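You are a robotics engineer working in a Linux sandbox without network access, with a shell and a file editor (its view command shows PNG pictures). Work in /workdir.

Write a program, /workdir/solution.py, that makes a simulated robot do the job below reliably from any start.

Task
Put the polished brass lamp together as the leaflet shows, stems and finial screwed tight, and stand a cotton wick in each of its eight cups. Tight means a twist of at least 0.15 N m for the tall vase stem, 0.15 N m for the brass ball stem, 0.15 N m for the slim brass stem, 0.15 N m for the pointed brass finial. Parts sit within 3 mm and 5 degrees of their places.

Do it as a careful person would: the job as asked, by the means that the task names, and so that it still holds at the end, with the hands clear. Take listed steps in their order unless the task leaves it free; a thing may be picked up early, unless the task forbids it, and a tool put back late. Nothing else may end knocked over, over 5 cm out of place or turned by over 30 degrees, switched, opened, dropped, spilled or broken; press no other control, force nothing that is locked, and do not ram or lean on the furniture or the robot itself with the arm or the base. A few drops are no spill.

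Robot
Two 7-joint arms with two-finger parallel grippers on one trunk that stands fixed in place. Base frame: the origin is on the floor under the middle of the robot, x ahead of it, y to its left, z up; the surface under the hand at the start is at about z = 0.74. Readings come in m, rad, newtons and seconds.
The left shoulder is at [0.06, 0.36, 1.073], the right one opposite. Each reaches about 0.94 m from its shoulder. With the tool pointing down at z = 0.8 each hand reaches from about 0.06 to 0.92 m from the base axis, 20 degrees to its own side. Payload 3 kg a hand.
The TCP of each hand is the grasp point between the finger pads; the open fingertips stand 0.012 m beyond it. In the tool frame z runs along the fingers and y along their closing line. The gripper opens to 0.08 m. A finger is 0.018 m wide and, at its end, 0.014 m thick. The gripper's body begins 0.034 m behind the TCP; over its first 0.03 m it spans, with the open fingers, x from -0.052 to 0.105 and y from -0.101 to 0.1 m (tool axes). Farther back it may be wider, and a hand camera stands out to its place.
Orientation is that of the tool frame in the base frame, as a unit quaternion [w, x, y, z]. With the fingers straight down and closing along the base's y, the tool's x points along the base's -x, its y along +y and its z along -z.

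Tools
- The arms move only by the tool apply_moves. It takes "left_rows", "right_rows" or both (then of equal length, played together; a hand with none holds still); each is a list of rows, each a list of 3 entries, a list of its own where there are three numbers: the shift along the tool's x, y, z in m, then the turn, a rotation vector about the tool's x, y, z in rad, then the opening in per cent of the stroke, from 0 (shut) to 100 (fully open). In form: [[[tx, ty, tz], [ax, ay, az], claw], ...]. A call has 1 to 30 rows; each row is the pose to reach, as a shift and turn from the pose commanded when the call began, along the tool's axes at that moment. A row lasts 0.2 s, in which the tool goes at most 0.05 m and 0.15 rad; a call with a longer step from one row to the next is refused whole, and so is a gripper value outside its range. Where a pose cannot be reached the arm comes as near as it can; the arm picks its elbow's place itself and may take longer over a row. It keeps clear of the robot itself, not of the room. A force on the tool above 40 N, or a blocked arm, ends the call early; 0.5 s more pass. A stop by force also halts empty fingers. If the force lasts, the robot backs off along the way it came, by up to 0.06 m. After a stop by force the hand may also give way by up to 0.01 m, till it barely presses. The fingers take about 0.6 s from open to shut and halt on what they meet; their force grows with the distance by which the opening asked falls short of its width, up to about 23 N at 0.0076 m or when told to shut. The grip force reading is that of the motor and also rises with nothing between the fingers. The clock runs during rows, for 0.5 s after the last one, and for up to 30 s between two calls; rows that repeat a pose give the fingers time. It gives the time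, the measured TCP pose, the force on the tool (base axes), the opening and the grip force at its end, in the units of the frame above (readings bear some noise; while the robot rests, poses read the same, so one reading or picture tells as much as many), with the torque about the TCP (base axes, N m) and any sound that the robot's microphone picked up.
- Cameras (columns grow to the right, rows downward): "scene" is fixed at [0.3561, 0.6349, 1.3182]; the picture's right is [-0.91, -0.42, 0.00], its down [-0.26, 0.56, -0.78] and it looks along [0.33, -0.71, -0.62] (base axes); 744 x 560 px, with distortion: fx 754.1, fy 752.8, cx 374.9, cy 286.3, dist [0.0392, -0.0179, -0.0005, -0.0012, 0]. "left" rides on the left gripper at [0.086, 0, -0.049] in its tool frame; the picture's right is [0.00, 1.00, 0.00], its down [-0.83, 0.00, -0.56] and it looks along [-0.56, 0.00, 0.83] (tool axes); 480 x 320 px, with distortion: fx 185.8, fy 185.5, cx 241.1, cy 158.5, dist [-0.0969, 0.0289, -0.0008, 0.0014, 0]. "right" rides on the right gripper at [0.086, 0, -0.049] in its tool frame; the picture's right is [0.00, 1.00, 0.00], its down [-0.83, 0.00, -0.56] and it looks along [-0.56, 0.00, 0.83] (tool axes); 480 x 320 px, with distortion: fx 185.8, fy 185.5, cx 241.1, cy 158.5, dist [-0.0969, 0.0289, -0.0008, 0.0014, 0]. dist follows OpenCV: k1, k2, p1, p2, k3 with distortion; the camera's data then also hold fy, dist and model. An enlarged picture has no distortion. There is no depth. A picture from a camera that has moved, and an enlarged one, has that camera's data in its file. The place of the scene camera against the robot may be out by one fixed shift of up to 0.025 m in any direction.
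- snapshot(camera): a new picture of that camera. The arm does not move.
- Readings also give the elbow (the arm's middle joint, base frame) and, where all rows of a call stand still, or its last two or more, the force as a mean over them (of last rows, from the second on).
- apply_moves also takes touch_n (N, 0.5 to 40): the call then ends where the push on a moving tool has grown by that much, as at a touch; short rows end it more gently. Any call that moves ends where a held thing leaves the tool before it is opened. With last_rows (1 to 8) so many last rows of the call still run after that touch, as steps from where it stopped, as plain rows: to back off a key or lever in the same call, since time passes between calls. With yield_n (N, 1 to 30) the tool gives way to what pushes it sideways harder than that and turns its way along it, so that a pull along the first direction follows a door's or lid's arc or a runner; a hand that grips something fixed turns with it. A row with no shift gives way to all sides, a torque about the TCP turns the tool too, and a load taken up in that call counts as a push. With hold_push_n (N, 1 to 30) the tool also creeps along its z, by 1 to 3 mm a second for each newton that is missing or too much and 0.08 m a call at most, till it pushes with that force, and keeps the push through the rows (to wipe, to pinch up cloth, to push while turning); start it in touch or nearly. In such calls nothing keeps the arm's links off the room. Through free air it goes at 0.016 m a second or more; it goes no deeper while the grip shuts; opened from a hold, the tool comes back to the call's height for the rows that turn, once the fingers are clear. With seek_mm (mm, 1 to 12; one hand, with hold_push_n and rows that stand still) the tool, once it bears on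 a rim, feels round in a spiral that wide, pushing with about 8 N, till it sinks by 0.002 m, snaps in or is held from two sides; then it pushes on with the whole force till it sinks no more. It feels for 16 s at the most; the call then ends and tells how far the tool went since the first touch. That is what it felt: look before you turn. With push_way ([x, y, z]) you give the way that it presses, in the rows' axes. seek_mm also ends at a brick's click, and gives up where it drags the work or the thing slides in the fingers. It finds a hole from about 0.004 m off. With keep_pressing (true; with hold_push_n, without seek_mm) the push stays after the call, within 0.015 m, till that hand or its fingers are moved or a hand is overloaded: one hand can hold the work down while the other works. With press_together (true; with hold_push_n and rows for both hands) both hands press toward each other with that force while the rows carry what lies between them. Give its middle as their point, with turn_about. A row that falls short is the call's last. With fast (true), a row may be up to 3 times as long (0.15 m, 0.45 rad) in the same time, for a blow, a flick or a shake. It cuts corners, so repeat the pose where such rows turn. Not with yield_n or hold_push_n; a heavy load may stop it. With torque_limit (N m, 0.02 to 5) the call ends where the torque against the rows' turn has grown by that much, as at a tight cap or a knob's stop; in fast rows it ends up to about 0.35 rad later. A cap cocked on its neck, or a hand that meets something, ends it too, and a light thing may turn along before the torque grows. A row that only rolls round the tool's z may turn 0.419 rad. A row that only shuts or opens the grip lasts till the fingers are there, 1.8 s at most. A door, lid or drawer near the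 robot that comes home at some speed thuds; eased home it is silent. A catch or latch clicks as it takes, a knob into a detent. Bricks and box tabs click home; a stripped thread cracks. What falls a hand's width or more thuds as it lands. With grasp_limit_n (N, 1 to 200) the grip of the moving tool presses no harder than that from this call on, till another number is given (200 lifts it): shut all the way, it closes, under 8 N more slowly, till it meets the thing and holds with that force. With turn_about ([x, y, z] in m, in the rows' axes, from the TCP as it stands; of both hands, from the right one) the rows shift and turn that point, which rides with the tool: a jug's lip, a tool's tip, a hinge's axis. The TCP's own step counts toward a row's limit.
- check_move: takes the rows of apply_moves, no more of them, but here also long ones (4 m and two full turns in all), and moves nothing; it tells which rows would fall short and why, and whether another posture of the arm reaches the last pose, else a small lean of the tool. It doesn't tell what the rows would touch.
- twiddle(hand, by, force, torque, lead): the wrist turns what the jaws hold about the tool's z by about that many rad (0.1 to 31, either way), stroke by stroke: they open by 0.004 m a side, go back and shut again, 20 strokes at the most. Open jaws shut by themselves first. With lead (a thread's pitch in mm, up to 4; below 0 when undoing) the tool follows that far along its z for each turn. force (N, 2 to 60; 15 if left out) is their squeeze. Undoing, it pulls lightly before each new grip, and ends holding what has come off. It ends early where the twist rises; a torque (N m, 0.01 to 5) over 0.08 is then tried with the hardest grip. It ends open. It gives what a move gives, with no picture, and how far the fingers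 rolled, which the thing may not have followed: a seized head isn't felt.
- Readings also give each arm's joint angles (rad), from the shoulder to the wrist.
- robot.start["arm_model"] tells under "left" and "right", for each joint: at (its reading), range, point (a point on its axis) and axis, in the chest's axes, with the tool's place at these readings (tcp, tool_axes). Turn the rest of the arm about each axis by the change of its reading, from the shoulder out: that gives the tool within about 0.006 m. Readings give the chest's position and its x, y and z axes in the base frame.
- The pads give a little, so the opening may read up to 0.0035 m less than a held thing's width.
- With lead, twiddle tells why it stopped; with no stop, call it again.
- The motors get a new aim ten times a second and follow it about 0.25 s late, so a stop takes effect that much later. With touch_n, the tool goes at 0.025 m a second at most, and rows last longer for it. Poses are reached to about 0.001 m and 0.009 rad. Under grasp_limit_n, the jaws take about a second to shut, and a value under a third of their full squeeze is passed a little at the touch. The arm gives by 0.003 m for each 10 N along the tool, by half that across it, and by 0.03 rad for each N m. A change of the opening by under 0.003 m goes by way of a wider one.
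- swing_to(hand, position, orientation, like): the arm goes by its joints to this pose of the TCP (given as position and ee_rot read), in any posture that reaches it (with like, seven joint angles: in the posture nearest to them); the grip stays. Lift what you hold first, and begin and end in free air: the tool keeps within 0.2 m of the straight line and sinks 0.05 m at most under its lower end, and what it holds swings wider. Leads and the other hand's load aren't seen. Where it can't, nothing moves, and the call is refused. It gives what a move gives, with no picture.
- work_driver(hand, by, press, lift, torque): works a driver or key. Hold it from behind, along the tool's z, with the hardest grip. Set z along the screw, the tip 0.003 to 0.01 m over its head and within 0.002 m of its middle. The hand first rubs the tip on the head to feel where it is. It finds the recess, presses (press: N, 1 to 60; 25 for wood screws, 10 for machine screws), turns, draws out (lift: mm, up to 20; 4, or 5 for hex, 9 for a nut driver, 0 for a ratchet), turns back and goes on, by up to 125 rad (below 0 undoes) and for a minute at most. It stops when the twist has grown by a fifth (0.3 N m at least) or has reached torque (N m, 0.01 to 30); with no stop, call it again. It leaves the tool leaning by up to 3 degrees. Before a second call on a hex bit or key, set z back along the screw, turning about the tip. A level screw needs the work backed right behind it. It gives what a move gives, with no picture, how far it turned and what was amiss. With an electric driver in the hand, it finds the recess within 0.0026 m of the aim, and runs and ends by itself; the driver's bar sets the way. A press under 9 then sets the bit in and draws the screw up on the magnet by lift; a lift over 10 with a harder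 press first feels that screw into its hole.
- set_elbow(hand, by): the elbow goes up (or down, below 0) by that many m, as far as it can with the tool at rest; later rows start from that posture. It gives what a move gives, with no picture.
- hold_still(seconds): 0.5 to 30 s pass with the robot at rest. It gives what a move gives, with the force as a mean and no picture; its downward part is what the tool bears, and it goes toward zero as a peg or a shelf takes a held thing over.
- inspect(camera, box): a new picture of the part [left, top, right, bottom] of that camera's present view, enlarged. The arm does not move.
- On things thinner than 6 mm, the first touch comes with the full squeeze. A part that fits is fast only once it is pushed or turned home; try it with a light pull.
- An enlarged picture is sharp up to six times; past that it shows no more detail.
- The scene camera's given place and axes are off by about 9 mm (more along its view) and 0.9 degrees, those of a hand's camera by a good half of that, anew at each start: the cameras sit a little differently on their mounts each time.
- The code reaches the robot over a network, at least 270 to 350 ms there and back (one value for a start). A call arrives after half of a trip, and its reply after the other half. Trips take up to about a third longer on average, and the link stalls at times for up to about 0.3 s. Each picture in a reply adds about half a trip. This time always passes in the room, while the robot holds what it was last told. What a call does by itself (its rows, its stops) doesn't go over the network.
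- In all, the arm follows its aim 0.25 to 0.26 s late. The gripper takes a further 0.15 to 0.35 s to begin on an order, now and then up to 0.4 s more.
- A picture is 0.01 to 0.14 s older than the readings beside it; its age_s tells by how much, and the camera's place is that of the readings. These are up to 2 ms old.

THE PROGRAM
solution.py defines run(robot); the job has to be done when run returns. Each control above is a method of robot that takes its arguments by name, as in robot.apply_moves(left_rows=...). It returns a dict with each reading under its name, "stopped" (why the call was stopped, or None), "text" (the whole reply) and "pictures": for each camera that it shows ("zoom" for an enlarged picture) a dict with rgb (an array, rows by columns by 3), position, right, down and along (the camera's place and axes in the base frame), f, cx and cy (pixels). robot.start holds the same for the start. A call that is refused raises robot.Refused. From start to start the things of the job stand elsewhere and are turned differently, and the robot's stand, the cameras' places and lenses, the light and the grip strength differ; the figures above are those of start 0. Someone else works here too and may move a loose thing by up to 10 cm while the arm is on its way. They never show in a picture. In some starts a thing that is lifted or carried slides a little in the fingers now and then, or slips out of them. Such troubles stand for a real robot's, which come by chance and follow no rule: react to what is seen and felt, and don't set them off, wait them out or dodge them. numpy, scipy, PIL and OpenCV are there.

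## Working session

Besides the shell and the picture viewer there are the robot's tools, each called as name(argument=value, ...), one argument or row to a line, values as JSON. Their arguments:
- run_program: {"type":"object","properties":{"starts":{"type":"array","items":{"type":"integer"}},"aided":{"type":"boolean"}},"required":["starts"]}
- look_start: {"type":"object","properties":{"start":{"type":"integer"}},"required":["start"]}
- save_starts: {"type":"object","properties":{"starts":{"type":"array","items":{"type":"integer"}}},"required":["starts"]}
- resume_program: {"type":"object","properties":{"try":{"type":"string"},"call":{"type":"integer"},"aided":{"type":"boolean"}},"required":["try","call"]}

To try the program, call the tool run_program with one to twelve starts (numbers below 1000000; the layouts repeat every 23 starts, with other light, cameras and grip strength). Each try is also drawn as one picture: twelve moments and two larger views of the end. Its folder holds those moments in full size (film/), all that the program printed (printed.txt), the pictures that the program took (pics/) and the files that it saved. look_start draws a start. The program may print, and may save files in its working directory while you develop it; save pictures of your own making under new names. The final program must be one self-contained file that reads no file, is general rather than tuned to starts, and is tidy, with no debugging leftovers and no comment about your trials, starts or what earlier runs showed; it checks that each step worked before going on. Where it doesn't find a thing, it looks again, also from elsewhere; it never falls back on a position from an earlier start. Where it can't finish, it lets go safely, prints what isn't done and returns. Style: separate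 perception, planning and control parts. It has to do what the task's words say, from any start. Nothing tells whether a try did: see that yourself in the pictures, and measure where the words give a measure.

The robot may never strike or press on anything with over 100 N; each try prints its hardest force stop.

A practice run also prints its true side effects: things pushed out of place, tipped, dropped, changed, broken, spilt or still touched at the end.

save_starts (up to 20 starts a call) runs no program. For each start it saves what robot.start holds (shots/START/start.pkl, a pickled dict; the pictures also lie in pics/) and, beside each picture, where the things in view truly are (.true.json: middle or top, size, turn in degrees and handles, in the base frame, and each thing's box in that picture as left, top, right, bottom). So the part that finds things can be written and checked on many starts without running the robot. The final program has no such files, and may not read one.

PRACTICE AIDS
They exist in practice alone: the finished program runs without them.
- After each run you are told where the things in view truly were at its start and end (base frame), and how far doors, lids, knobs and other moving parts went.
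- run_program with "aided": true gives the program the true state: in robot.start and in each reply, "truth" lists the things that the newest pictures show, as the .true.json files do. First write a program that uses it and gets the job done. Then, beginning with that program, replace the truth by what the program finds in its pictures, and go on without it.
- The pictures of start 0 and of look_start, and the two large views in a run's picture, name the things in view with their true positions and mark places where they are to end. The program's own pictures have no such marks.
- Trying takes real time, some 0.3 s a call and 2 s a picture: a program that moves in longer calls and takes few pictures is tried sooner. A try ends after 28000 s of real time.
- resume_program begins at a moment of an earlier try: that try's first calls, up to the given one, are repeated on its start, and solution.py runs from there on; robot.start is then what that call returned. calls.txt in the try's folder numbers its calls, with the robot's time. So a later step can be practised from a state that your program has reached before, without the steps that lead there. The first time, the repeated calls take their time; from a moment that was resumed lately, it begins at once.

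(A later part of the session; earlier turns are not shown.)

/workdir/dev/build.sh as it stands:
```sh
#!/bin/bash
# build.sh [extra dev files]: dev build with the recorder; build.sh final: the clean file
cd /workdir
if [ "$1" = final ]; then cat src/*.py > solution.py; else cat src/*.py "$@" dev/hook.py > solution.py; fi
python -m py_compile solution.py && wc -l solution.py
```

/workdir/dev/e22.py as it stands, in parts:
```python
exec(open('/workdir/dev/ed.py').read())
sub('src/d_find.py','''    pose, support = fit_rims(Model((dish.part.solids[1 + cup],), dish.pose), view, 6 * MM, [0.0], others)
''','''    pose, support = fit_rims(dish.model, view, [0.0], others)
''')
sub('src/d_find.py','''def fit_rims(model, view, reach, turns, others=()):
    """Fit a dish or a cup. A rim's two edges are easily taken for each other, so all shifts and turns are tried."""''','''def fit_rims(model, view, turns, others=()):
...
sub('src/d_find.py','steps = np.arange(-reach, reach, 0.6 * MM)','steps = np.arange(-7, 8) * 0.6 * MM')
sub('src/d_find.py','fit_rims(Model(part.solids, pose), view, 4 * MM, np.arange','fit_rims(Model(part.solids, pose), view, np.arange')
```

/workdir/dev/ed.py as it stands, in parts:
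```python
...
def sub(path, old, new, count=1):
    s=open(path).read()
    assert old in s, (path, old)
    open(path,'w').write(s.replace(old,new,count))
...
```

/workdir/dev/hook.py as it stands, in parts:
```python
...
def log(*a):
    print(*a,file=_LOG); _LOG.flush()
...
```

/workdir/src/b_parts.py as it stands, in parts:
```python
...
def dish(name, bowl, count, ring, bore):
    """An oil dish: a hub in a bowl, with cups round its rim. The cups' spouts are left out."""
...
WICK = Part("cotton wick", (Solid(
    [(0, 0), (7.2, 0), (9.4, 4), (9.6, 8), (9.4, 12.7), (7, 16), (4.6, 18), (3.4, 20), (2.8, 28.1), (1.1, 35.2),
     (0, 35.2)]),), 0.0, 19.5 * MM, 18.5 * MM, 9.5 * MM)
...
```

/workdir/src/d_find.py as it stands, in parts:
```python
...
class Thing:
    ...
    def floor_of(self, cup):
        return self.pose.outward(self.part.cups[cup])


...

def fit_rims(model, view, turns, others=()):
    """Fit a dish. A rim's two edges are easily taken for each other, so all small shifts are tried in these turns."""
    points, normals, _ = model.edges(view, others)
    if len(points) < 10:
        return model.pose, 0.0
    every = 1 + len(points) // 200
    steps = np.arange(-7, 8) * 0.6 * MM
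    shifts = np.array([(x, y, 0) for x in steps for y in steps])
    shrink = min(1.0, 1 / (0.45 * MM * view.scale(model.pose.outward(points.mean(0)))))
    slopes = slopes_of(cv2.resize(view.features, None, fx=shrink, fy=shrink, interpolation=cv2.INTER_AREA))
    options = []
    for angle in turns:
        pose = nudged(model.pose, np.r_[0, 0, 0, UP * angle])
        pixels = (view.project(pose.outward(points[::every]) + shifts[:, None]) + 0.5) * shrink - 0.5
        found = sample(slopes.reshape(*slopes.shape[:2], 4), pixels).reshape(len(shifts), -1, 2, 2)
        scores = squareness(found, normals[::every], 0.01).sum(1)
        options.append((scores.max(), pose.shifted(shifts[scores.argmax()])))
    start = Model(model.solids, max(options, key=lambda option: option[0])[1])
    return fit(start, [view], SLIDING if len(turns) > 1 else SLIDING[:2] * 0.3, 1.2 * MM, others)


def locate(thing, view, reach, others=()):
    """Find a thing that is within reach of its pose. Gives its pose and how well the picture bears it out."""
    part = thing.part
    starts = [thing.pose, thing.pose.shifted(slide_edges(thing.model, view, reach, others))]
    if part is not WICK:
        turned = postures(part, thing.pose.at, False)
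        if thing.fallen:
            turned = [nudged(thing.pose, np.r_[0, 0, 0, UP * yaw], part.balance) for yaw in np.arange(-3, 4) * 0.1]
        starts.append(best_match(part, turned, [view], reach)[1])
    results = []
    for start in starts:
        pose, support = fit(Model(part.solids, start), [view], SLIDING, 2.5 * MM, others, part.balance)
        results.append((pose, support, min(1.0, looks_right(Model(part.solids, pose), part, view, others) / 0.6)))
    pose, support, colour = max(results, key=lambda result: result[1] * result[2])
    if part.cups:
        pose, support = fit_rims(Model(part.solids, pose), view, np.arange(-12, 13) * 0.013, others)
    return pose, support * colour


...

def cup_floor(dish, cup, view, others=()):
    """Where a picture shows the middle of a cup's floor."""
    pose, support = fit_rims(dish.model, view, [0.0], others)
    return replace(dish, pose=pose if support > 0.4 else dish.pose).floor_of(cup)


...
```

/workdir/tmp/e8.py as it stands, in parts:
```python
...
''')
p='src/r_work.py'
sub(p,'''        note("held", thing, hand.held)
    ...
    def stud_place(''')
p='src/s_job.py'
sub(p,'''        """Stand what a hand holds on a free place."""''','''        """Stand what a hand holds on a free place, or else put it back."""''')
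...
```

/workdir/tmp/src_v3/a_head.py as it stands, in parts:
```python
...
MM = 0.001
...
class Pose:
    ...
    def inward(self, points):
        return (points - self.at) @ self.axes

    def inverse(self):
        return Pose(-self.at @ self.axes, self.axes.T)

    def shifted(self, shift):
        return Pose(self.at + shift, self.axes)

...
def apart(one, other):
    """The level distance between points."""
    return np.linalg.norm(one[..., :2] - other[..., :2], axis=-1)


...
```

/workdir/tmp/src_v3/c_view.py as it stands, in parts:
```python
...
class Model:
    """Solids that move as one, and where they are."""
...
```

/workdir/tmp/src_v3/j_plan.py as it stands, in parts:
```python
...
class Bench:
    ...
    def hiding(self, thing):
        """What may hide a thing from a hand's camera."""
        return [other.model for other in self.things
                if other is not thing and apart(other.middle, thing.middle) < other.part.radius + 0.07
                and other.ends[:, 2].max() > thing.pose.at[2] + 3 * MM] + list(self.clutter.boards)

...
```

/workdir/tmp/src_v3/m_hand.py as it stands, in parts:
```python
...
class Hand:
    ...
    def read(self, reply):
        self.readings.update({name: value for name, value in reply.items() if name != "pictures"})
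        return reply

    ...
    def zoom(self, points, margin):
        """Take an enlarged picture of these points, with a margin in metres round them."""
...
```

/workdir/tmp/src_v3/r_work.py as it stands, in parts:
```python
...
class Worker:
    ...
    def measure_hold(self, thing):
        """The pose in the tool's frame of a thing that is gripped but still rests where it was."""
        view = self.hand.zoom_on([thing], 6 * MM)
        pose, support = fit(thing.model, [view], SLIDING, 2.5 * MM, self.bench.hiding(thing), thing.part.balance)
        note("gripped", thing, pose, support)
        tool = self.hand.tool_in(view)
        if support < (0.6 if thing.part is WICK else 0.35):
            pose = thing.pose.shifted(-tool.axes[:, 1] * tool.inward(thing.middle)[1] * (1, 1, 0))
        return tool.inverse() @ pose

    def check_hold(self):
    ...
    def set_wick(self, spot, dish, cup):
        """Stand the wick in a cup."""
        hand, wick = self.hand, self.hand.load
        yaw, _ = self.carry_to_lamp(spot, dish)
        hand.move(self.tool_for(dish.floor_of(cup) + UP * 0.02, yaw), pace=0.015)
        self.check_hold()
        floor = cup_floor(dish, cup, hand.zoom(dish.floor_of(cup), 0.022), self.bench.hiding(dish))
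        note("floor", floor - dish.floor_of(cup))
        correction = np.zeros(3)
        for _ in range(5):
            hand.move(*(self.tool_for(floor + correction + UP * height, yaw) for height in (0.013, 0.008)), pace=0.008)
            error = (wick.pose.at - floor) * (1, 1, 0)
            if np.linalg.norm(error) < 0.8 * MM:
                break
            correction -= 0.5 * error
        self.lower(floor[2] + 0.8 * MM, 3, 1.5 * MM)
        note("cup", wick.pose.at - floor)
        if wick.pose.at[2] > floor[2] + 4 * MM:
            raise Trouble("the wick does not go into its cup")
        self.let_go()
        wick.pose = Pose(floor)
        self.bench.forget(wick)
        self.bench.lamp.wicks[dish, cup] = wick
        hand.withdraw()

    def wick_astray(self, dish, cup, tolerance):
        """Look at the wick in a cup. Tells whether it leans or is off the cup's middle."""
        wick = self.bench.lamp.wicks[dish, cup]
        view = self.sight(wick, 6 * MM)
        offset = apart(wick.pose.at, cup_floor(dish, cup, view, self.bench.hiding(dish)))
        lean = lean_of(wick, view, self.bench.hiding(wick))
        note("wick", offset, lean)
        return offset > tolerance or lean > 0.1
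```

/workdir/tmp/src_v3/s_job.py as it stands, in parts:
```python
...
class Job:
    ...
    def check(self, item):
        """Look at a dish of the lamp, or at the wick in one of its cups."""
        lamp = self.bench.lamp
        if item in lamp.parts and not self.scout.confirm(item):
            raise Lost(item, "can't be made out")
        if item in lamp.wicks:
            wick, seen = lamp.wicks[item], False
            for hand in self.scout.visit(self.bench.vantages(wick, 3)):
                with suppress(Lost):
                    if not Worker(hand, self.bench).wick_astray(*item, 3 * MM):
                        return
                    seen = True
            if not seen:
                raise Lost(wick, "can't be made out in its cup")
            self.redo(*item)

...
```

```bash
cd /workdir && cat > dev/e23.py <<'E'
exec(open('/workdir/dev/ed.py').read())
sub('src/d_find.py','def cup_floor(dish, cup, view, others=()):','def cup_floor(dish, cup, view, reach, others=()):')
sub('src/d_find.py','fit_rims(dish.model, view, [0.0], others)','fit_rims(dish.model, view, reach, [0.0], others)')
sub('src/d_find.py','def fit_rims(model, view, turns, others=()):','def fit_rims(model, view, reach, turns, others=()):')
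sub('src/d_find.py','steps = np.arange(-7, 8) * 0.6 * MM','steps = np.linspace(-reach, reach, 1 + 2 * round(reach / (0.6 * MM)))')
sub('src/d_find.py','fit_rims(Model(part.solids, pose), view, np.arange','fit_rims(Model(part.solids, pose), view, 4 * MM, np.arange')
sub('src/r_work.py','''        floor = cup_floor(dish, cup, hand.zoom(dish.floor_of(cup), 0.022), self.bench.hiding(dish))''',
'''        floor = cup_floor(dish, cup, hand.zoom(dish.floor_of(cup), 0.022), 0.6 * MM, self.bench.hiding(dish))''')
sub('src/r_work.py','cup_floor(dish, cup, view, self.bench.hiding(dish))','cup_floor(dish, cup, view, 4 * MM, self.bench.hiding(dish))')
sub('src/r_work.py','''        if support < (0.6 if thing.part is WICK else 0.35):
            pose = thing.pose.shifted(-tool.axes[:, 1] * tool.inward(thing.middle)[1] * (1, 1, 0))
        return tool.inverse() @ pose
''','''        centred = thing.pose.shifted(-tool.axes[:, 1] * tool.inward(thing.middle)[1] * (1, 1, 0))
        credible = support > (0.6 if thing.part is WICK else 0.35) and apart(pose.at, centred.at) < 3 * MM
        return tool.inverse() @ (pose if credible else centred)
''')
sub('src/s_job.py','wick_astray(*item, 3 * MM)','wick_astray(*item, 2.6 * MM)')
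E
python dev/e23.py; cat src/j_plan.py | sed -n 83,447p
```

```text
@dataclass
class Spot:
    """A place where a part is taken or left: what is round it, and how the hand may work there.

    The yaws are turns about the part's own axis. Shunned are tool poses that have gone wrong before.
    """

    pose: Pose
    space: Space
    shunned: list
    lift: float = HOVER
    yaws: np.ndarray = field(default_factory=lambda: YAWS)
    most_pitch: float = np.pi
    most_lean: float = 0.0
    twiddled: bool = False


@dataclass
class Hold:
    """A way to have a part between the fingers: its pose in the tool's frame before they shut, and after."""

    before: Pose
    after: Pose
    width: float
    pitch: float
    cost: float

    @property
    def gap(self):
        """The opening with which the fingers pass down beside the part."""
        return min(self.width + 0.014, FULL_OPENING)

    @property
    def thin(self):
        return self.width < 0.01


@dataclass
class Grasp:
    """A way to take a part: by which arm, with which hold, at which tool pose, and from how far above it."""

    arm: Arm
    hold: Hold
    pose: Pose
    lift: float
    cost: float


def hold_on(height, pad, pitch, roll=0.0):
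    """A part's pose in the tool's frame, when the point at this height of its axis is at this place on the pads."""
    axes = hand_axes(0, pitch, roll)
    return Pose(UP * height - axes @ pad, axes).inverse()


@cache
def usual_holds(part):
    """Holds on a part that stands. From above, the fingertips are as low at any pitch. Flat holds reach farther."""
    holds = []
    for pitch in (0.0, 0.2, -0.2, 0.4, -0.4, 0.55, -0.6, 0.7, -0.75, 0.85, -0.9, -1.05, -1.2, -1.35):
        rise = 0.012 * (np.cos(pitch) - 1) + 0.009 * abs(np.sin(pitch)) if abs(pitch) < 1 else -3 * MM
        pose = hold_on(part.grip_height + rise, np.zeros(3), pitch)
        holds.append(Hold(pose, pose, part.grip_width, pitch, 1.2 * abs(pitch)))
    return holds


@cache
def tip_holds():
    """Holds on a wick's thin end, for cramped places. The wick straightens up between rolled fingers as they shut."""
    pad = UP * 7 * MM
    holds = [Hold(hold_on(0.028, pad, pitch, roll), hold_on(0.028, pad, pitch), 6 * MM, pitch,
                  1.0 + 0.4 * abs(pitch) + 0.4 * abs(roll))
             for pitch in (0.0, 0.15, -0.15, 0.3, -0.3, -0.5, -0.75, -1.0) for roll in (0.0, 0.3, -0.3, 0.5, -0.5)]
    return sorted(holds, key=lambda hold: hold.cost)


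@cache
def side_holds(part):
    """Holds across a part that lies, from which the hand can stand it up."""
    holds = []
    for height, extra in [(part.balance + 3 * MM, 0.0)] + [(0.026, 0.5)] * (part is WICK):
        width = part.width_between(height - 7 * MM, height + 7 * MM)
        for pitch, side, depth in itertools.product((0.8, 0.95, 1.1, 1.25, 1.4, 1.57), (1, -1), (4 * MM, 8 * MM)):
            pose = hold_on(height, UP * depth, side * pitch)
            if (distance_from([Thing(part, pose)], GRIPPER_BALLS[:, :3]) - GRIPPER_BALLS[:, 3]).min() > 6 * MM:
                holds.append(Hold(pose, pose, width, side * pitch, extra + 30 * depth))
    return sorted(holds, key=lambda hold: hold.cost)


def stance(arm, spot, held, gap):
    """The best tool pose at which a part that is held so is on this spot, and its cost, which may be endless."""
    poses = [spot.pose @ Pose(np.zeros(3), axes) @ held.inverse() for axes in turn(np.outer(spot.yaws, UP))]
    lifts = np.linspace(0, spot.lift, 2 + int(spot.lift / 0.035))
    spare = np.min([arm.ease([pose.shifted(UP * lift) for pose in poses]) for lift in lifts[[0, -1]]], axis=0)
    for lift in lifts:
        left = np.flatnonzero(spare > 0)
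        if len(left):
            spare[left] = np.minimum(spare[left], spot.space.room(arm, [poses[i].shifted(UP * lift) for i in left], gap))
    if spot.twiddled:
        spare = ndimage.minimum_filter1d(spare, 11, mode="wrap")
    turned = np.array([wrap(Pose(pose.at, pose.axes @ FINGERS_DOWN).yaw - arm.bearing(pose.at)) for pose in poses])
    tightness = 40 * np.maximum(0.02 - spare, 0) + 150 * np.maximum(2 * spot.space.give - spare, 0)
    costs = np.where(spare > 0, tightness + 0.08 * abs(turned), np.inf)
    at, axes = stacked(poses)
    sight_room = spot.space.sight_room(at + axes @ EYE + UP * 0.036, spot.pose.at + UP * 0.018) - spot.space.give
    costs += 20 * np.clip(0.008 - sight_room, 0, 0.016)
    for other, pose in spot.shunned:
        if other is arm:
            alike = np.linalg.norm(at - pose.at, axis=1) / 0.03 + np.linalg.norm(axes - pose.axes, axis=(1, 2)) / 0.8
            costs += np.maximum(1 - alike, 0)
    return costs.min() + 0.3 * apart(spot.pose.at, arm.shoulder), poses[costs.argmin()]


def footing(arm, part, spot, held, gap):
    """Like a stance, but where the hand can't get low enough, the part may be left leaning to rock upright.

    Gives the cost, the tool pose and the hold that an upright part in its place would have.
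    """
    for lean in np.arange(0, spot.most_lean + 1e-6, 0.09):
        axes = turn([0, lean * np.sign(held.axes[0, 2]), 0]) @ held.axes
        meant = Pose(held.at - axes[:, 2] * part.base_radius * np.sin(lean), axes)
        cost, pose = stance(arm, spot, meant, gap)
        if cost < np.inf:
            return cost + 4 * lean, pose, meant
    return np.inf, None, None


def find_grasp(part, source, target=None, holds=None):
    """The best way to take a part from one spot so that the same grip sets it on another, or None."""
    best = None
    for hold, arm in itertools.product(holds or usual_holds(part), ARMS.values()):
        if (best and best.cost < hold.cost + 0.4) or (target and abs(hold.pitch) > target.most_pitch):
            continue
        cost, pose = stance(arm, source, hold.before, hold.gap)
        cost += hold.cost
        if target and cost < (best.cost if best else np.inf):
            cost += footing(arm, part, target, hold.after, hold.gap)[0]
        if cost < (best.cost if best else np.inf):
            best = Grasp(arm, hold, pose, source.lift, cost)
    return best


@dataclass
class Bench:
    """All that is known of the table, and the choices that follow from it.

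    The extent is where the parts stood at first. Taken are places that seemed free and were not.
    """

    clutter: Clutter
    loose: list = field(default_factory=list)
    lamp: Lamp = field(default_factory=lambda: Lamp([]))
    extent: np.ndarray = None
    shunned: list = field(default_factory=list)
    taken: list = field(default_factory=list)

    @property
    def things(self):
        return self.loose + self.lamp.things

    @property
    def missing(self):
        """The parts of which it is not known where they are."""
        parts = list(ALL_PARTS)
        for thing in self.things:
            parts.remove(thing.part)
        return parts

    def forget(self, thing):
        self.loose = [other for other in self.loose if other is not thing]
        self.lamp.wicks = {cup: wick for cup, wick in self.lamp.wicks.items() if wick is not thing}

    def place(self, thing, pose):
        """Take over where a thing was seen."""
        if thing in self.lamp.parts:
            self.lamp.place(thing, pose)
        else:
            thing.pose = pose

    def put_on(self, thing, yaw):
        """Note that a part has gone over the lamp's stud."""
        thing.pose = upright(*self.lamp.perch(thing.part), yaw)
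        self.forget(thing)
        self.lamp.parts.append(thing)

    def space(self, without=(), snug=()):
        return Space(self.clutter, [thing for thing in self.things if thing not in (*without, *snug)], tuple(snug))

    def hiding(self, thing):
        """What may hide a thing from a hand's camera."""
        return [other.model for other in self.things
                if other is not thing and apart(other.middle, thing.middle) < other.part.radius + 0.07
                and other.ends[:, 2].max() > thing.pose.at[2] + 3 * MM] + list(self.clutter.boards)

    def spot_of(self, thing):
        """The spot where a thing is. A dish is taken with the camera between two cups, what lies with level fingers."""
        under = [dish for dish in self.things
                 if any(np.linalg.norm(dish.floor_of(cup) - thing.pose.at) < 0.02 for cup in range(len(dish.part.cups)))]
        spot = Spot(thing.pose, self.space(snug=[thing, *under]), self.shunned, 0.06 if under else HOVER)
        if thing.fallen:
            spot.yaws = np.arctan2(thing.pose.axes[2, 1], thing.pose.axes[2, 0]) + np.array([0, np.pi])
        elif thing.part.cups:
            sector = 2 * np.pi / len(thing.part.cups)
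            spot.yaws = YAWS[abs(wrap(YAWS, sector)) < sector / 2 - 0.43]
        return spot

    def spot_for(self, thing, base):
        """The spot on the table where a thing would stand at this base."""
        part = thing.part
        return Spot(Pose(base), self.space([thing], [Thing(part, Pose(base))]), self.shunned,
                    0.05 if part is FOOT else HOVER,
                    most_lean=0.72 * np.arctan2(part.base_radius, part.balance) if part.balance else 0.0)

    def seat_for(self, thing):
        """The spot on the lamp's top for its next part. A cup of the upper dish goes over one of the lower."""
        seat, part = self.lamp.seat, thing.part
        space = self.space([thing], [self.lamp.parts[-1], self.lamp.stem, Thing(part, Pose(seat))])
        yaws = self.lamp.dishes[0].pose.yaw + np.arange(15) * 2 * np.pi / 15 if part is DISH3 else YAWS
        return Spot(Pose(seat), space, self.shunned, self.lamp.tip[2] - seat[2] + 0.04, yaws, 0.0,
                    twiddled=bool(part.lead))

    def screwing_grasp(self, arm):
        """The way for an arm to turn the lamp's top part. Its cost may be endless."""
        top, hold = self.lamp.parts[-1], usual_holds(self.lamp.parts[-1].part)[0]
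        spot = Spot(top.pose, self.space(snug=self.lamp.parts[-3:]), self.shunned, 0.05, twiddled=True)
        cost, pose = stance(arm, spot, hold.before, hold.gap)
        return Grasp(arm, hold, pose, spot.lift, cost)

    def cup_for(self, thing, dish, cup):
        """The spot for a wick in one of a dish's cups."""
        pose = Pose(dish.floor_of(cup))
        return Spot(pose, self.space([thing], [dish, Thing(WICK, pose)]), self.shunned, 0.05, most_pitch=0.8)

    def ahead(self, part, lamp):
        """The bench as it will be when this part's turn comes, if the lamp is built where this one stands."""
        count = len(BRASS_PARTS) if part is WICK else BRASS_PARTS.index(part)
        gone = BRASS_PARTS[:BRASS_PARTS.index(SLIM) if part is WICK else count]
        return replace(self, loose=[thing for thing in self.loose if thing.part not in gone], lamp=lamp.grown(count))

    def handy(self, thing, lamp, base=None):
        """Tell whether one easy grip will bring a thing to the lamp, from where it is or from this base."""
        later = self.ahead(thing.part, lamp)
        source = later.spot_of(thing) if base is None else later.spot_for(thing, base)
        if source.pose.tilt > 0.3 or apart(source.pose.at, lamp.seat) < FOOT.radius + thing.part.radius + 0.012:
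            return False
        grasp = find_grasp(thing.part, source)
        if grasp is None or grasp.cost > (1.3 if base is None else 0.9):
            return False
        targets = ([later.cup_for(thing, later.lamp.dishes[1], cup) for cup in range(len(DISH3.cups))]
                   if thing.part is WICK else [later.seat_for(thing)])
        return sum(find_grasp(thing.part, source, target) is not None for target in targets) > len(targets) / 2

    def bare_places(self, radius):
        """Places among the lamp's parts where the table is bare of clutter within this radius."""
        places = area_grid(0.01, TABLE_Z).reshape(-1, 3)
        hull = Delaunay(np.r_[self.extent, np.minimum(self.extent, (NEAREST, np.inf))])
        places = places[hull.find_simplex(places[:, :2]) >= 0]
        for place in self.taken:
            places = places[apart(places, place) > radius + 0.06]
        return places[self.clutter.bare_within(places) > radius + 0.012]

    def choose_site(self):
        """Where to build the lamp: within both arms' reach, clear of the clutter and near to where the foot is."""
        foot = self.lamp.parts[0].pose.at
        places = np.r_[[foot], self.bare_places(FOOT.radius)]
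        reach = np.max([apart(places, arm.shoulder) for arm in ARMS.values()], axis=0)
        headroom = np.min([self.clutter.distance(places + UP * height) for height in (0.13, 0.2, 0.28)], axis=0)
        excess = np.maximum([reach - 0.695, abs(places[:, 1]) - 0.09, 0.5 - places[:, 0], 0.125 - headroom], 0).sum(0)
        cost = 8 * apart(places, foot) + 80 * excess
        cost[1:] += 1.5
        for thing in self.loose:
            in_the_way = apart(places, thing.pose.at) < FOOT.radius + thing.part.radius + 0.014
            shaded = np.full(len(places), thing.part not in BRASS_PARTS[:6])
            for arm in ARMS.values():
                wrist = thing.pose.at + 0.09 * unit(on_table(arm.shoulder) - thing.pose.at)
                if apart(thing.pose.at, arm.shoulder) < 0.78:
                    shaded &= np.minimum(apart(places, thing.pose.at), apart(places, wrist) - 0.04) < 0.14
            cost += np.maximum(in_the_way * (3 if thing.part.cups else 1.2), shaded)
        return places[cost.argmin()]

    def parking_places(self, thing, site, arms=tuple(ARMS.values())):
        """Free places to stand a thing on, off the lamp's site and within these arms' reach, the nearest first."""
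        places = self.bare_places(thing.part.radius + 0.01)
        for other in self.loose + self.lamp.parts[:1]:
            if other is not thing:
                radius = other.part.height / 2 if other.fallen else other.part.radius
                places = places[apart(places, other.middle) > thing.part.radius + radius + 0.03]
        reach = np.min([apart(places, arm.shoulder) for arm in arms], axis=0)
        cost = apart(places, thing.pose.at) + 4 * np.maximum(reach - 0.68, 0)
        if thing.part is not FOOT:
            cost += 4 * np.maximum(0.22 - apart(places, site), 0)
        chosen = []
        for place in places[np.argsort(cost)]:
            if len(chosen) < 30 and all(apart(place, other) > 0.04 for other in chosen):
                chosen.append(place)
        return chosen

    def ways_to_lift(self, thing, give=0.0):
        """The spot where a thing is, and those of its holds with which it can be taken there, the easiest first."""
        source = self.spot_of(thing)
        source.space.give = give
        holds = side_holds(thing.part) if thing.fallen else usual_holds(thing.part)
        grasp = find_grasp(thing.part, source, holds=holds)
        if not thing.fallen:
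            if grasp and grasp.cost < 1.8:
                return source, holds
            holds = holds + tip_holds() * (thing.part is WICK)
            source.yaws = np.r_[source.yaws, source.yaws + np.radians(5)]
        grasps = sorted(filter(None, (find_grasp(thing.part, source, holds=[hold]) for hold in holds)),
                        key=lambda grasp: grasp.cost)
        return source, [grasp.hold for grasp in grasps if thing.fallen or grasp.cost < grasps[0].cost + 0.4]

    def plan_shift(self, thing, site, suits, give=0.0):
        """A grasp and a spot that bring a thing to a place that suits, or None."""
        source, holds = self.ways_to_lift(thing, give)
        for place in self.parking_places(thing, site) if holds else ():
            target = self.spot_for(thing, place)
            grasp = find_grasp(thing.part, source, target, holds)
            if grasp and suits(place):
                return grasp, target
        return None

    def blockers(self, thing):
        """The fewest of a thing's nearest neighbours that have to go so that it can be taken."""
        near = sorted((other for other in self.loose if other is not thing and apart(other.middle, thing.middle) < 0.2),
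                      key=lambda other: apart(other.middle, thing.middle) - other.part.radius)
        for gone in [[other] for other in near[:3]] + [near[:2], near[:4]]:
            if gone and replace(self, loose=[other for other in self.loose if other not in gone]).ways_to_lift(thing)[1]:
                return gone
        return []

    def vantages(self, thing, count):
        """Pairs of an arm and a tool pose from which a thing shows well, each from another side."""
        space, options = self.space(), []
        for arm, offset in itertools.product(ARMS.values(), ((-0.03, 0.13), (0.06, 0.16), (-0.14, 0.13), (-0.17, 0.06))):
            poses = [Pose(thing.middle - axes @ (offset[0], 0, offset[1]), axes) for axes in map(hand_axes, YAWS[::3])]
            for pose, ease, room in zip(poses, arm.ease(poses), space.room(arm, poses, FULL_OPENING)):
                if ease > 0.01 and room > 0.015:
                    eye = pose.outward(EYE)
                    cost = 30 * max(0.012 - space.sees(eye, thing), 0) + np.linalg.norm(eye - thing.middle)
                    options.append((cost + 0.1 * apart(pose.at, arm.shoulder), eye, arm, pose))
        chosen = []
        for _, eye, arm, pose in sorted(options, key=lambda option: option[0]):
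            if len(chosen) < count and all(np.linalg.norm(eye - other.outward(EYE)) > 0.12 for _, other in chosen):
                chosen.append((arm, pose))
        return chosen


def posts(arm, yaw=0.0, offset=0.0):
    """Tool poses from which one hand looks over its half of the table."""
    poses = []
    for row, x in enumerate((0.42, 0.55, 0.68, 0.79)):
        for y in (0.12, 0.3, 0.48)[::-1 if row % 2 == 0 else 1]:
            poses.append(Pose(np.array([x + offset, arm.sign * (y - offset), 1.08]), hand_axes(yaw * arm.sign)))
    return [pose for pose, ease in zip(poses, arm.ease(poses)) if ease > 0.006]


def all_posts(yaw=0.0, offset=0.0):
    return [(arm, pose) for arm in ARMS.values() for pose in posts(arm, yaw, offset)]


def calibration_posts(arm):
    """Tool poses above all clutter that differ much in their turn, so that a camera's mount shows."""
    tour = ((0.5, 0.25, 0.0, 0.4), (0.62, 0.2, -1.3, 0.0), (0.62, 0.12, -1.3, 0.35), (0.58, 0.06, 0.0, 0.0),
            (0.62, 0.0, 1.2, 0.0), (0.62, 0.1, 0.3, -0.35))
    return [Pose(np.array([x, arm.sign * y, 1.08]), hand_axes(arm.sign * yaw, pitch)) for x, y, yaw, pitch in tour]
```

```bash
cd /workdir && head -30 dev/m1.py | cut -c1-200; dev/build.sh; (time timeout 560 python dev/m1.py 6 move) 2>&1 | tail -8 | cut -c1-200
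```

```text
exec(open('/workdir/dev/lib.py').read())
b=pickle.load(open(f'/workdir/tmp/b{sys.argv[1]}.pkl','rb')); mode=sys.argv[2] if len(sys.argv)>2 else ''
os.makedirs(f'/workdir/tmp/mock{mode}',exist_ok=True); os.chdir(f'/workdir/tmp/mock{mode}')
exec(open('/workdir/dev/hook.py').read()); exec(open('/workdir/dev/mock.py').read())
M=Mock([Thing(t.part,t.pose) for t in b.loose+b.lamp.parts]); ROBOT=_Rec(M); Job.step=_step
done=set()
def dropper(s,k):
    if s.hold[k] and s.hold[k][0].pose.at[2]>.84:
        t=s.hold[k][0]
        if t.part in (VASE,BALL,SLIM,FINIAL,WICK,RING) and t.part not in done:
            done.add(t.part); s.hold[k]=None; s.w[k]=0
            spot=on_table(t.pose.at)+s.rng.normal(0,.012,3)*(1,1,0)
            t.pose=t.part.lying(spot,s.rng.uniform(0,6.28),1.62) if t.part.balance else Pose(spot); log('MOCK: drop',t.part.name,t.pose.at)
            return 'the held thing left the tool'
def mover(s,k):
    for t in s.things:
        if not s.hold[k] and t.part in (FOOT,COLLAR,DISH5,WICK) and t.part not in done and t.pose.at[2]<.745 and np.linalg.norm(t.pose.at+UP*t.part.grip_height-s.pose(k).at)<.06:
            for _ in range(200):
                a=s.rng.uniform(0,6.28); p=t.pose.at+.09*np.array([np.cos(a),np.sin(a),0])
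                if all(o is t or apart(o.pose.at,p)>o.part.radius+t.part.radius+.01 for o in s.things) and b.clutter.bare_within(p)>t.part.radius:
                    done.add(t.part); t.pose=upright(*p,t.pose.yaw+.3); log('MOCK: moved',t.part.name,p); break
M.events={'drop':[dropper],'move':[mover]}.get(mode,[])
job=Job(ROBOT); job.bench=job.scout.bench=b
for h in job.hands.values(): h.camera.margin=.0025
try: job.build()
except Hopeless as e: print('HOPELESS',e)
job.stand_clear(); print('done',M.t,ROBOT.n,job.undone())
2902 solution.py
done 1644.900000000106 567 []

real	1m48.727s
user	1m48.341s
sys	0m1.654s
```

run_program(
  starts=[25,27,28,29,31,32],
  aided=true,
)

```text
start 25: the program ran to its end; ended at 2013 s after 687 calls; force stops 0; side effects: none; picture: runs/019_start25/film.png
truly, at the start (base frame, m): brass lamp foot middle [0.824, -0.047, 0.778], turned -83.0 degrees; brass bell collar middle [0.602, 0.007, 0.75], turned 98.0 degrees; flat brass ring middle [0.512, -0.224, 0.747], turned 105.0 degrees; five-cup oil dish middle [0.812, 0.12, 0.754], turned -90.0 degrees; three-cup oil dish middle [0.631, 0.234, 0.754], turned -88.0 degrees; cotton wick middle [0.637, -0.177, 0.757], turned -145.0 degrees; cotton wick middle [0.664, -0.289, 0.757], turned -102.0 degrees; cotton wick middle [0.81, -0.233, 0.761], turned -38.0 degrees; cotton wick middle [0.565, -0.402, 0.757], turned 39.0 degrees; cotton wick middle [0.598, -0.256, 0.757], turned -57.0 degrees; cotton wick middle [0.641, -0.051, 0.757], turned 171.0 degrees; cotton wick middle [0.495, -0.41, 0.757], turned -29.0 degrees; cotton wick middle [0.723, -0.356, 0.757], turned 145.0 degrees; tall vase stem middle [0.667, -0.366, 0.785], turned -161.0 degrees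; brass ball stem middle [0.694, -0.231, 0.779], turned -177.0 degrees; slim brass stem middle [0.666, 0.118, 0.79], turned 178.0 degrees
truly, at the end (base frame, m): brass lamp foot middle [0.5, 0.08, 0.778], turned -106.0 degrees; brass bell collar middle [0.5, 0.079, 0.795], turned 65.0 degrees; flat brass ring middle [0.5, 0.079, 0.877], turned 151.0 degrees; five-cup oil dish middle [0.497, 0.084, 0.938], turned -151.0 degrees; three-cup oil dish middle [0.488, 0.078, 1.028], turned -78.0 degrees; cotton wick middle [0.47, 0.133, 0.956], turned -138.0 degrees; cotton wick middle [0.493, 0.018, 0.956], turned -93.0 degrees; cotton wick middle [0.556, 0.052, 0.956], turned -10.0 degrees; cotton wick middle [0.53, 0.047, 1.046], turned 30.0 degrees; cotton wick middle [0.439, 0.067, 0.956], turned -20.0 degrees; cotton wick middle [0.541, 0.125, 0.956], turned -101.0 degrees; cotton wick middle [0.455, 0.071, 1.046], turned 151.0 degrees; cotton wick middle [0.514, 0.123, 1.046], turned 175.0 degrees; tall vase stem middle [0.5, 0.08, 0.85], turned -146.0 degrees; brass ball stem middle [0.5, 0.08, 0.923], turned -174.0 degrees; slim brass stem middle [0.5, 0.08, 1.002], turned 142.0 degrees
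The lamp is together and has a wick in each cup.

start 27: the program ran to its end; ended at 2152 s after 728 calls; force stops 0; side effects: none; picture: runs/019_start27/film.png
truly, at the start (base frame, m): brass lamp foot middle [0.654, 0.044, 0.778], turned 89.0 degrees; brass bell collar middle [0.547, 0.241, 0.75], turned 137.0 degrees; flat brass ring middle [0.391, -0.001, 0.747], turned -33.0 degrees; five-cup oil dish middle [0.713, 0.245, 0.754], turned -85.0 degrees; three-cup oil dish middle [0.46, 0.443, 0.754], turned 111.0 degrees; cotton wick middle [0.752, 0.075, 0.757], turned 133.0 degrees; cotton wick middle [0.805, -0.192, 0.757], turned 153.0 degrees; cotton wick middle [0.769, 0.121, 0.757], turned -103.0 degrees; cotton wick middle [0.448, -0.098, 0.757], turned 94.0 degrees; cotton wick middle [0.5, 0.12, 0.757], turned 81.0 degrees; cotton wick middle [0.565, -0.189, 0.757], turned -80.0 degrees; cotton wick middle [0.681, -0.182, 0.761], turned -150.0 degrees; cotton wick middle [0.679, -0.218, 0.761], turned -176.0 degrees; tall vase stem middle [0.487, -0.163, 0.785], turned -62.0 degrees; brass ball stem middle [0.532, -0.056, 0.779], turned -85.0 degrees; slim brass stem middle [0.85, 0.348, 0.79], turned -100.0 degrees
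truly, at the end (base frame, m): brass lamp foot middle [0.622, 0.039, 0.778], turned 69.0 degrees; brass bell collar middle [0.622, 0.039, 0.795], turned 108.0 degrees; flat brass ring middle [0.622, 0.039, 0.877], turned -16.0 degrees; five-cup oil dish middle [0.615, 0.039, 0.938], turned -87.0 degrees; three-cup oil dish middle [0.632, 0.037, 1.028], turned 81.0 degrees; cotton wick middle [0.6, 0.097, 0.956], turned 152.0 degrees; cotton wick middle [0.592, 0.005, 1.046], turned -137.0 degrees; cotton wick middle [0.604, 0.08, 1.046], turned 178.0 degrees; cotton wick middle [0.56, 0.037, 0.956], turned 82.0 degrees; cotton wick middle [0.67, 0.078, 0.956], turned 69.0 degrees; cotton wick middle [0.605, -0.02, 0.956], turned -91.0 degrees; cotton wick middle [0.672, 0.005, 0.956], turned 148.0 degrees; cotton wick middle [0.665, 0.032, 1.046], turned 164.0 degrees; tall vase stem middle [0.622, 0.039, 0.85], turned -61.0 degrees; brass ball stem middle [0.622, 0.039, 0.923], turned -90.0 degrees; slim brass stem middle [0.622, 0.039, 1.002], turned -148.0 degrees
The lamp is together and has a wick in each cup.

start 28: the program ran to its end; ended at 1976 s after 693 calls; force stops 0; side effects: none; picture: runs/019_start28/film.png
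truly, at the start (base frame, m): brass lamp foot middle [0.594, 0.021, 0.778], turned 158.0 degrees; brass bell collar middle [0.728, 0.064, 0.75], turned 1.0 degrees; flat brass ring middle [0.411, -0.026, 0.747], turned 27.0 degrees; five-cup oil dish middle [0.649, 0.288, 0.754], turned -93.0 degrees; three-cup oil dish middle [0.434, 0.2, 0.754], turned -79.0 degrees; cotton wick middle [0.424, -0.106, 0.757], turned 179.0 degrees; cotton wick middle [0.614, -0.154, 0.757], turned 118.0 degrees; cotton wick middle [0.741, -0.328, 0.761], turned 157.0 degrees; cotton wick middle [0.817, -0.292, 0.757], turned 117.0 degrees; cotton wick middle [0.566, -0.243, 0.757], turned 150.0 degrees; cotton wick middle [0.667, -0.102, 0.757], turned -86.0 degrees; cotton wick middle [0.5, -0.18, 0.757], turned 123.0 degrees; cotton wick middle [0.55, -0.097, 0.757], turned -101.0 degrees; tall vase stem middle [0.756, -0.025, 0.785], turned -26.0 degrees; brass ball stem middle [0.376, -0.159, 0.779], turned 166.0 degrees; slim brass stem middle [0.808, 0.28, 0.79], turned -15.0 degrees
truly, at the end (base frame, m): brass lamp foot middle [0.589, 0.048, 0.778], turned 154.0 degrees; brass bell collar middle [0.59, 0.049, 0.795], turned -3.0 degrees; flat brass ring middle [0.589, 0.048, 0.877], turned 47.0 degrees; five-cup oil dish middle [0.587, 0.053, 0.938], turned -147.0 degrees; three-cup oil dish middle [0.578, 0.049, 1.028], turned -98.0 degrees; cotton wick middle [0.557, 0.101, 0.956], turned -164.0 degrees; cotton wick middle [0.606, 0.006, 1.046], turned 98.0 degrees; cotton wick middle [0.618, 0.083, 1.046], turned 170.0 degrees; cotton wick middle [0.648, 0.027, 0.956], turned 161.0 degrees; cotton wick middle [0.587, -0.013, 0.956], turned 121.0 degrees; cotton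 wick middle [0.629, 0.096, 0.956], turned -133.0 degrees; tall vase stem middle [0.589, 0.048, 0.85], turned -32.0 degrees; brass ball stem middle [0.589, 0.048, 0.923], turned -180.0 degrees; slim brass stem middle [0.589, 0.048, 1.002], turned -48.0 degrees; pointed brass finial middle [0.589, 0.048, 1.074], turned -95.0 degrees; long-stemmed strainer middle [0.534, -0.437, 0.801], turned 90.0 degrees
The lamp is together and has a wick in each cup.

start 29: the program ran to its end; ended at 1821 s after 605 calls; force stops 0; side effects: none; picture: runs/019_start29/film.png
truly, at the start (base frame, m): brass lamp foot middle [0.617, -0.028, 0.778], turned 87.0 degrees; brass bell collar middle [0.492, 0.091, 0.75], turned -23.0 degrees; flat brass ring middle [0.478, -0.183, 0.747], turned 13.0 degrees; five-cup oil dish middle [0.697, 0.253, 0.754], turned 7.0 degrees; three-cup oil dish middle [0.382, 0.289, 0.754], turned -27.0 degrees; cotton wick middle [0.724, 0.115, 0.757], turned 179.0 degrees; cotton wick middle [0.613, 0.133, 0.757], turned -116.0 degrees; cotton wick middle [0.592, -0.383, 0.757], turned 119.0 degrees; cotton wick middle [0.742, -0.089, 0.757], turned -120.0 degrees; cotton wick middle [0.507, -0.111, 0.757], turned -40.0 degrees; cotton wick middle [0.762, 0.009, 0.757], turned -168.0 degrees; cotton wick middle [0.689, -0.19, 0.761], turned -171.0 degrees; cotton wick middle [0.42, -0.265, 0.757], turned -86.0 degrees; tall vase stem middle [0.431, -0.096, 0.785], turned -151.0 degrees; brass ball stem middle [0.596, -0.145, 0.779], turned -76.0 degrees; slim brass stem middle [0.564, 0.117, 0.79], turned -18.0 degrees
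truly, at the end (base frame, m): brass lamp foot middle [0.616, -0.028, 0.778], turned 82.0 degrees; brass bell collar middle [0.616, -0.028, 0.795], turned 62.0 degrees; flat brass ring middle [0.616, -0.028, 0.877], turned 22.0 degrees; five-cup oil dish middle [0.614, -0.034, 0.938], turned -25.0 degrees; three-cup oil dish middle [0.607, -0.036, 1.028], turned -49.0 degrees; cotton wick middle [0.67, 0.001, 0.956], turned -111.0 degrees; cotton wick middle [0.605, 0.032, 0.956], turned -27.0 degrees; cotton wick middle [0.582, -0.057, 1.046], turned 49.0 degrees; cotton wick middle [0.662, -0.072, 0.956], turned -141.0 degrees; cotton wick middle [0.555, -0.022, 0.956], turned -51.0 degrees; cotton wick middle [0.659, -0.044, 1.046], turned 41.0 degrees; cotton wick middle [0.591, -0.084, 0.956], turned -52.0 degrees; tall vase stem middle [0.616, -0.028, 0.85], turned -145.0 degrees; brass ball stem middle [0.616, -0.028, 0.923], turned -101.0 degrees; slim brass stem middle [0.616, -0.028, 1.002], turned 39.0 degrees; long-stemmed strainer middle [0.534, -0.437, 0.801], turned 90.0 degrees
The lamp is together and has a wick in each cup.

start 31: the program ran to its end; ended at 2173 s after 741 calls; force stops 0; side effects: none; picture: runs/019_start31/film.png
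truly, at the start (base frame, m): brass lamp foot middle [0.645, -0.043, 0.778], turned 92.0 degrees; brass bell collar middle [0.519, 0.152, 0.75], turned 132.0 degrees; flat brass ring middle [0.463, -0.138, 0.747], turned -160.0 degrees; five-cup oil dish middle [0.763, 0.297, 0.754], turned 93.0 degrees; three-cup oil dish middle [0.551, 0.352, 0.754], turned -35.0 degrees; cotton wick middle [0.749, 0.016, 0.757], turned 7.0 degrees; cotton wick middle [0.799, -0.239, 0.757], turned -97.0 degrees; cotton wick middle [0.518, -0.06, 0.757], turned 15.0 degrees; cotton wick middle [0.597, -0.223, 0.757], turned -5.0 degrees; cotton wick middle [0.626, -0.303, 0.757], turned -33.0 degrees; cotton wick middle [0.789, -0.016, 0.757], turned 39.0 degrees; cotton wick middle [0.691, -0.407, 0.757], turned 82.0 degrees; cotton wick middle [0.622, -0.187, 0.757], turned -175.0 degrees; tall vase stem middle [0.393, -0.04, 0.785], turned 147.0 degrees; brass ball stem middle [0.518, -0.343, 0.779], turned 77.0 degrees; slim brass stem middle [0.388, 0.179, 0.79], turned -75.0 degrees
truly, at the end (base frame, m): brass lamp foot middle [0.649, -0.001, 0.778], turned 92.0 degrees; brass bell collar middle [0.649, -0.001, 0.795], turned -129.0 degrees; flat brass ring middle [0.649, 0.0, 0.877], turned -164.0 degrees; five-cup oil dish middle [0.655, -0.002, 0.938], turned 77.0 degrees; three-cup oil dish middle [0.639, -0.005, 1.028], turned -67.0 degrees; cotton wick middle [0.682, 0.051, 0.956], turned 27.0 degrees; cotton wick middle [0.657, -0.062, 0.956], turned -86.0 degrees; cotton wick middle [0.61, 0.046, 0.956], turned -6.0 degrees; cotton wick middle [0.592, -0.025, 0.956], turned 34.0 degrees; cotton wick middle [0.656, 0.045, 1.046], turned 59.0 degrees; cotton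 wick middle [0.686, -0.028, 1.046], turned 89.0 degrees; cotton wick middle [0.608, -0.019, 1.046], turned 170.0 degrees; cotton wick middle [0.71, -0.014, 0.956], turned 174.0 degrees; tall vase stem middle [0.649, -0.001, 0.85], turned 156.0 degrees; brass ball stem middle [0.649, -0.001, 0.923], turned 135.0 degrees; slim brass stem middle [0.649, -0.001, 1.002], turned -89.0 degrees
The lamp is together and has a wick in each cup.

start 32: the program ran to its end; ended at 2071 s after 705 calls; force stops 0; side effects: none; picture: runs/019_start32/film.png
truly, at the start (base frame, m): brass lamp foot middle [0.715, -0.044, 0.778], turned 66.0 degrees; brass bell collar middle [0.532, 0.144, 0.75], turned 94.0 degrees; flat brass ring middle [0.568, -0.159, 0.747], turned 42.0 degrees; five-cup oil dish middle [0.714, 0.195, 0.754], turned -90.0 degrees; three-cup oil dish middle [0.446, 0.299, 0.754], turned -134.0 degrees; cotton wick middle [0.423, -0.174, 0.757], turned -44.0 degrees; cotton wick middle [0.706, -0.399, 0.757], turned 136.0 degrees; cotton wick middle [0.463, -0.234, 0.757], turned 84.0 degrees; cotton wick middle [0.626, -0.333, 0.757], turned 0.0 degrees; cotton wick middle [0.61, 0.096, 0.757], turned -97.0 degrees; cotton wick middle [0.543, -0.042, 0.757], turned 91.0 degrees; cotton wick middle [0.506, -0.333, 0.757], turned -23.0 degrees; cotton wick middle [0.572, 0.023, 0.757], turned -25.0 degrees; tall vase stem middle [0.454, 0.032, 0.785], turned 136.0 degrees; brass ball stem middle [0.479, -0.11, 0.779], turned 89.0 degrees; slim brass stem middle [0.863, 0.292, 0.79], turned 171.0 degrees
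truly, at the end (base frame, m): brass lamp foot middle [0.645, -0.028, 0.778], turned 54.0 degrees; brass bell collar middle [0.645, -0.029, 0.795], turned 63.0 degrees; flat brass ring middle [0.645, -0.028, 0.877], turned 51.0 degrees; five-cup oil dish middle [0.643, -0.034, 0.938], turned -19.0 degrees; three-cup oil dish middle [0.642, -0.017, 1.028], turned -163.0 degrees; cotton wick middle [0.695, 0.006, 0.956], turned -46.0 degrees; cotton wick middle [0.614, -0.061, 1.046], turned 76.0 degrees; cotton wick middle [0.626, -0.087, 0.956], turned 81.0 degrees; cotton wick middle [0.689, -0.039, 1.046], turned -91.0 degrees; cotton wick middle [0.626, 0.03, 0.956], turned -78.0 degrees; cotton wick middle [0.583, -0.029, 0.956], turned 98.0 degrees; cotton wick middle [0.632, 0.015, 1.046], turned 118.0 degrees; cotton wick middle [0.693, -0.066, 0.956], turned 2.0 degrees; tall vase stem middle [0.645, -0.028, 0.85], turned 124.0 degrees; brass ball stem middle [0.645, -0.028, 0.923], turned 74.0 degrees; slim brass stem middle [0.645, -0.028, 1.002], turned 164.0 degrees
The lamp is together and has a wick in each cup.
```

```bash
cd /workdir && cat > dev/sum.sh <<'E'
#!/bin/bash
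# sum.sh RUN: short account of each try
cd /workdir
for d in runs/$1_start*; do
  echo "== $d shifts $(grep -c '^> SHIFT' $d/log.txt) pecks $(grep -c '^> peck' $d/log.txt) wicks $(grep -c '^> WICK' $d/log.txt) maxoff $(grep '^> wick' $d/log.txt | awk '{print $3*1000}' | sort -n | tail -3 | xargs) screwed $(grep '^> screwed' $d/log.txt | awk '{print substr($(NF-1),1,1) substr($NF,1,1)}' | xargs)"
  grep -nE "^> TROUBLE|REFUSED|Traceback" $d/log.txt | cut -c1-150
  python dev/chk.py $(basename $d)
done
E
chmod +x dev/sum.sh; dev/sum.sh 019
```

```text
== runs/019_start25 shifts 5 pecks 8 wicks 8 maxoff 0.9613 1.032 1.132 screwed TT TT TT TT
325:> TROUBLE Lost the flat ring has slipped out of the fingers
429:> TROUBLE Lost the five-cup dish has slipped out of the fingers
787:> TROUBLE Lost the three-cup dish has slipped out of the fingers
687 apply [0.5  0.08] [(5, 47, [(-168, 0.4, 1.1, 0, 0), (-96, 0.4, 0.6, 0, 0), (-27, 0.6, -1.7, 0, 0), (48, -1.1, 0.7, 0, 0), (120, -1.1, 0.6, 0, 0)]), (3, 72, [(-169, 0.9, -0.5, 0, 0), (-48, -0.4, 0.2, 0, 0), (72, 0.2, -0, 0, 0)])]
== runs/019_start27 shifts 7 pecks 13 wicks 8 maxoff 1.209 1.257 1.299 screwed TT TT TT TT
159:> TROUBLE Missed the cotton wick could not be got at
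177:> TROUBLE Missed the cotton wick could not be got at
240:> TROUBLE Lost the lamp foot is not where it was
793:> TROUBLE Lost the three-cup dish has slipped out of the fingers
817:> TROUBLE Lost the three-cup dish has slipped out of the fingers
728 apply [0.622 0.039] [(5, 39, [(-178, 0, -1.2, 0, 0), (-106, -0.6, -1.2, 0, 0), (-34, -1.5, -1.3, 0, 0), (39, -0.2, 0.1, 0, 0), (111, 0, -0.2, 0, 0)]), (3, 111, [(-131, 0.3, -1.9, 0, 0), (-9, -1.4, -0.2, 0, 0), (114, -0.2, 2.1, 0, 0)])]
== runs/019_start28 shifts 2 pecks 17 wicks 9 maxoff 1.638 1.771 2.151 screwed TT TT TT TT
593:> TROUBLE NoWay the slim stem can't be set down as it is held
623:> TROUBLE NoWay the slim stem can't be set down as it is held
693 apply [0.589 0.048] [(5, 51, [(-165, -1.8, 0.5, 0, 0), (-92, -1, 1.2, 0, 0), (-20, 0.6, 1.5, 0, 0), (50, 0.5, -0.9, 0, 0), (121, -0.1, -2, 0, 0)]), (3, 52, [(-68, 0.3, 0, 0, 0), (50, 0.5, -1.3, 0, 0), (170, -0.3, -1.8, 0, 0)])]
== runs/019_start29 shifts 2 pecks 12 wicks 8 maxoff 1.164 1.172 1.288 screwed TT TT TT TT
605 apply [ 0.616 -0.028] [(5, 29, [(-114, -0.7, 1, 0, 0), (-44, 1.7, -0.8, 0, 0), (28, -0.7, -0.8, 0, 0), (100, -1, -0.7, 0, 0), (174, -0.7, 1.5, 0, 0)]), (3, 101, [(-140, -0.3, -0.4, 0, 0), (-20, 0.9, -1.1, 0, 0), (100, 0.7, -0.7, 0, 0)])]
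== runs/019_start31 shifts 5 pecks 18 wicks 8 maxoff 1.514 1.564 1.645 screwed TT TT TT TT
741 apply [ 0.649 -0.001] [(5, 59, [(-157, -0.2, -0.2, 0, 0), (-83, -0.5, 2.7, 0, 0), (-12, 0.4, 1, 0, 0), (58, -0.4, -1.5, 0, 0), (130, -0.9, -1.4, 0, 0)]), (3, 83, [(-156, -0.2, 0.6, 0, 0), (-36, 0.8, 0.7, 0, 0), (81, 1.5, -1.3, 0, 0)])]
== runs/019_start32 shifts 5 pecks 15 wicks 8 maxoff 1.55 1.625 1.816 screwed TT TT TT TT
238:> TROUBLE Lost the lamp foot is not where it was
705 apply [ 0.645 -0.028] [(5, 35, [(-179, 0, 2.1, 0, 0), (-108, -0, 1.2, 0, 0), (-38, -0.8, -1.5, 0, 0), (34, -1.5, -0.8, 0, 0), (108, -1, 1.2, 0, 0)]), (3, 107, [(-133, 0.3, -0.2, 0, 0), (-14, 0.4, -0.8, 0, 0), (107, -0.1, -0.1, 0, 0)])]
```

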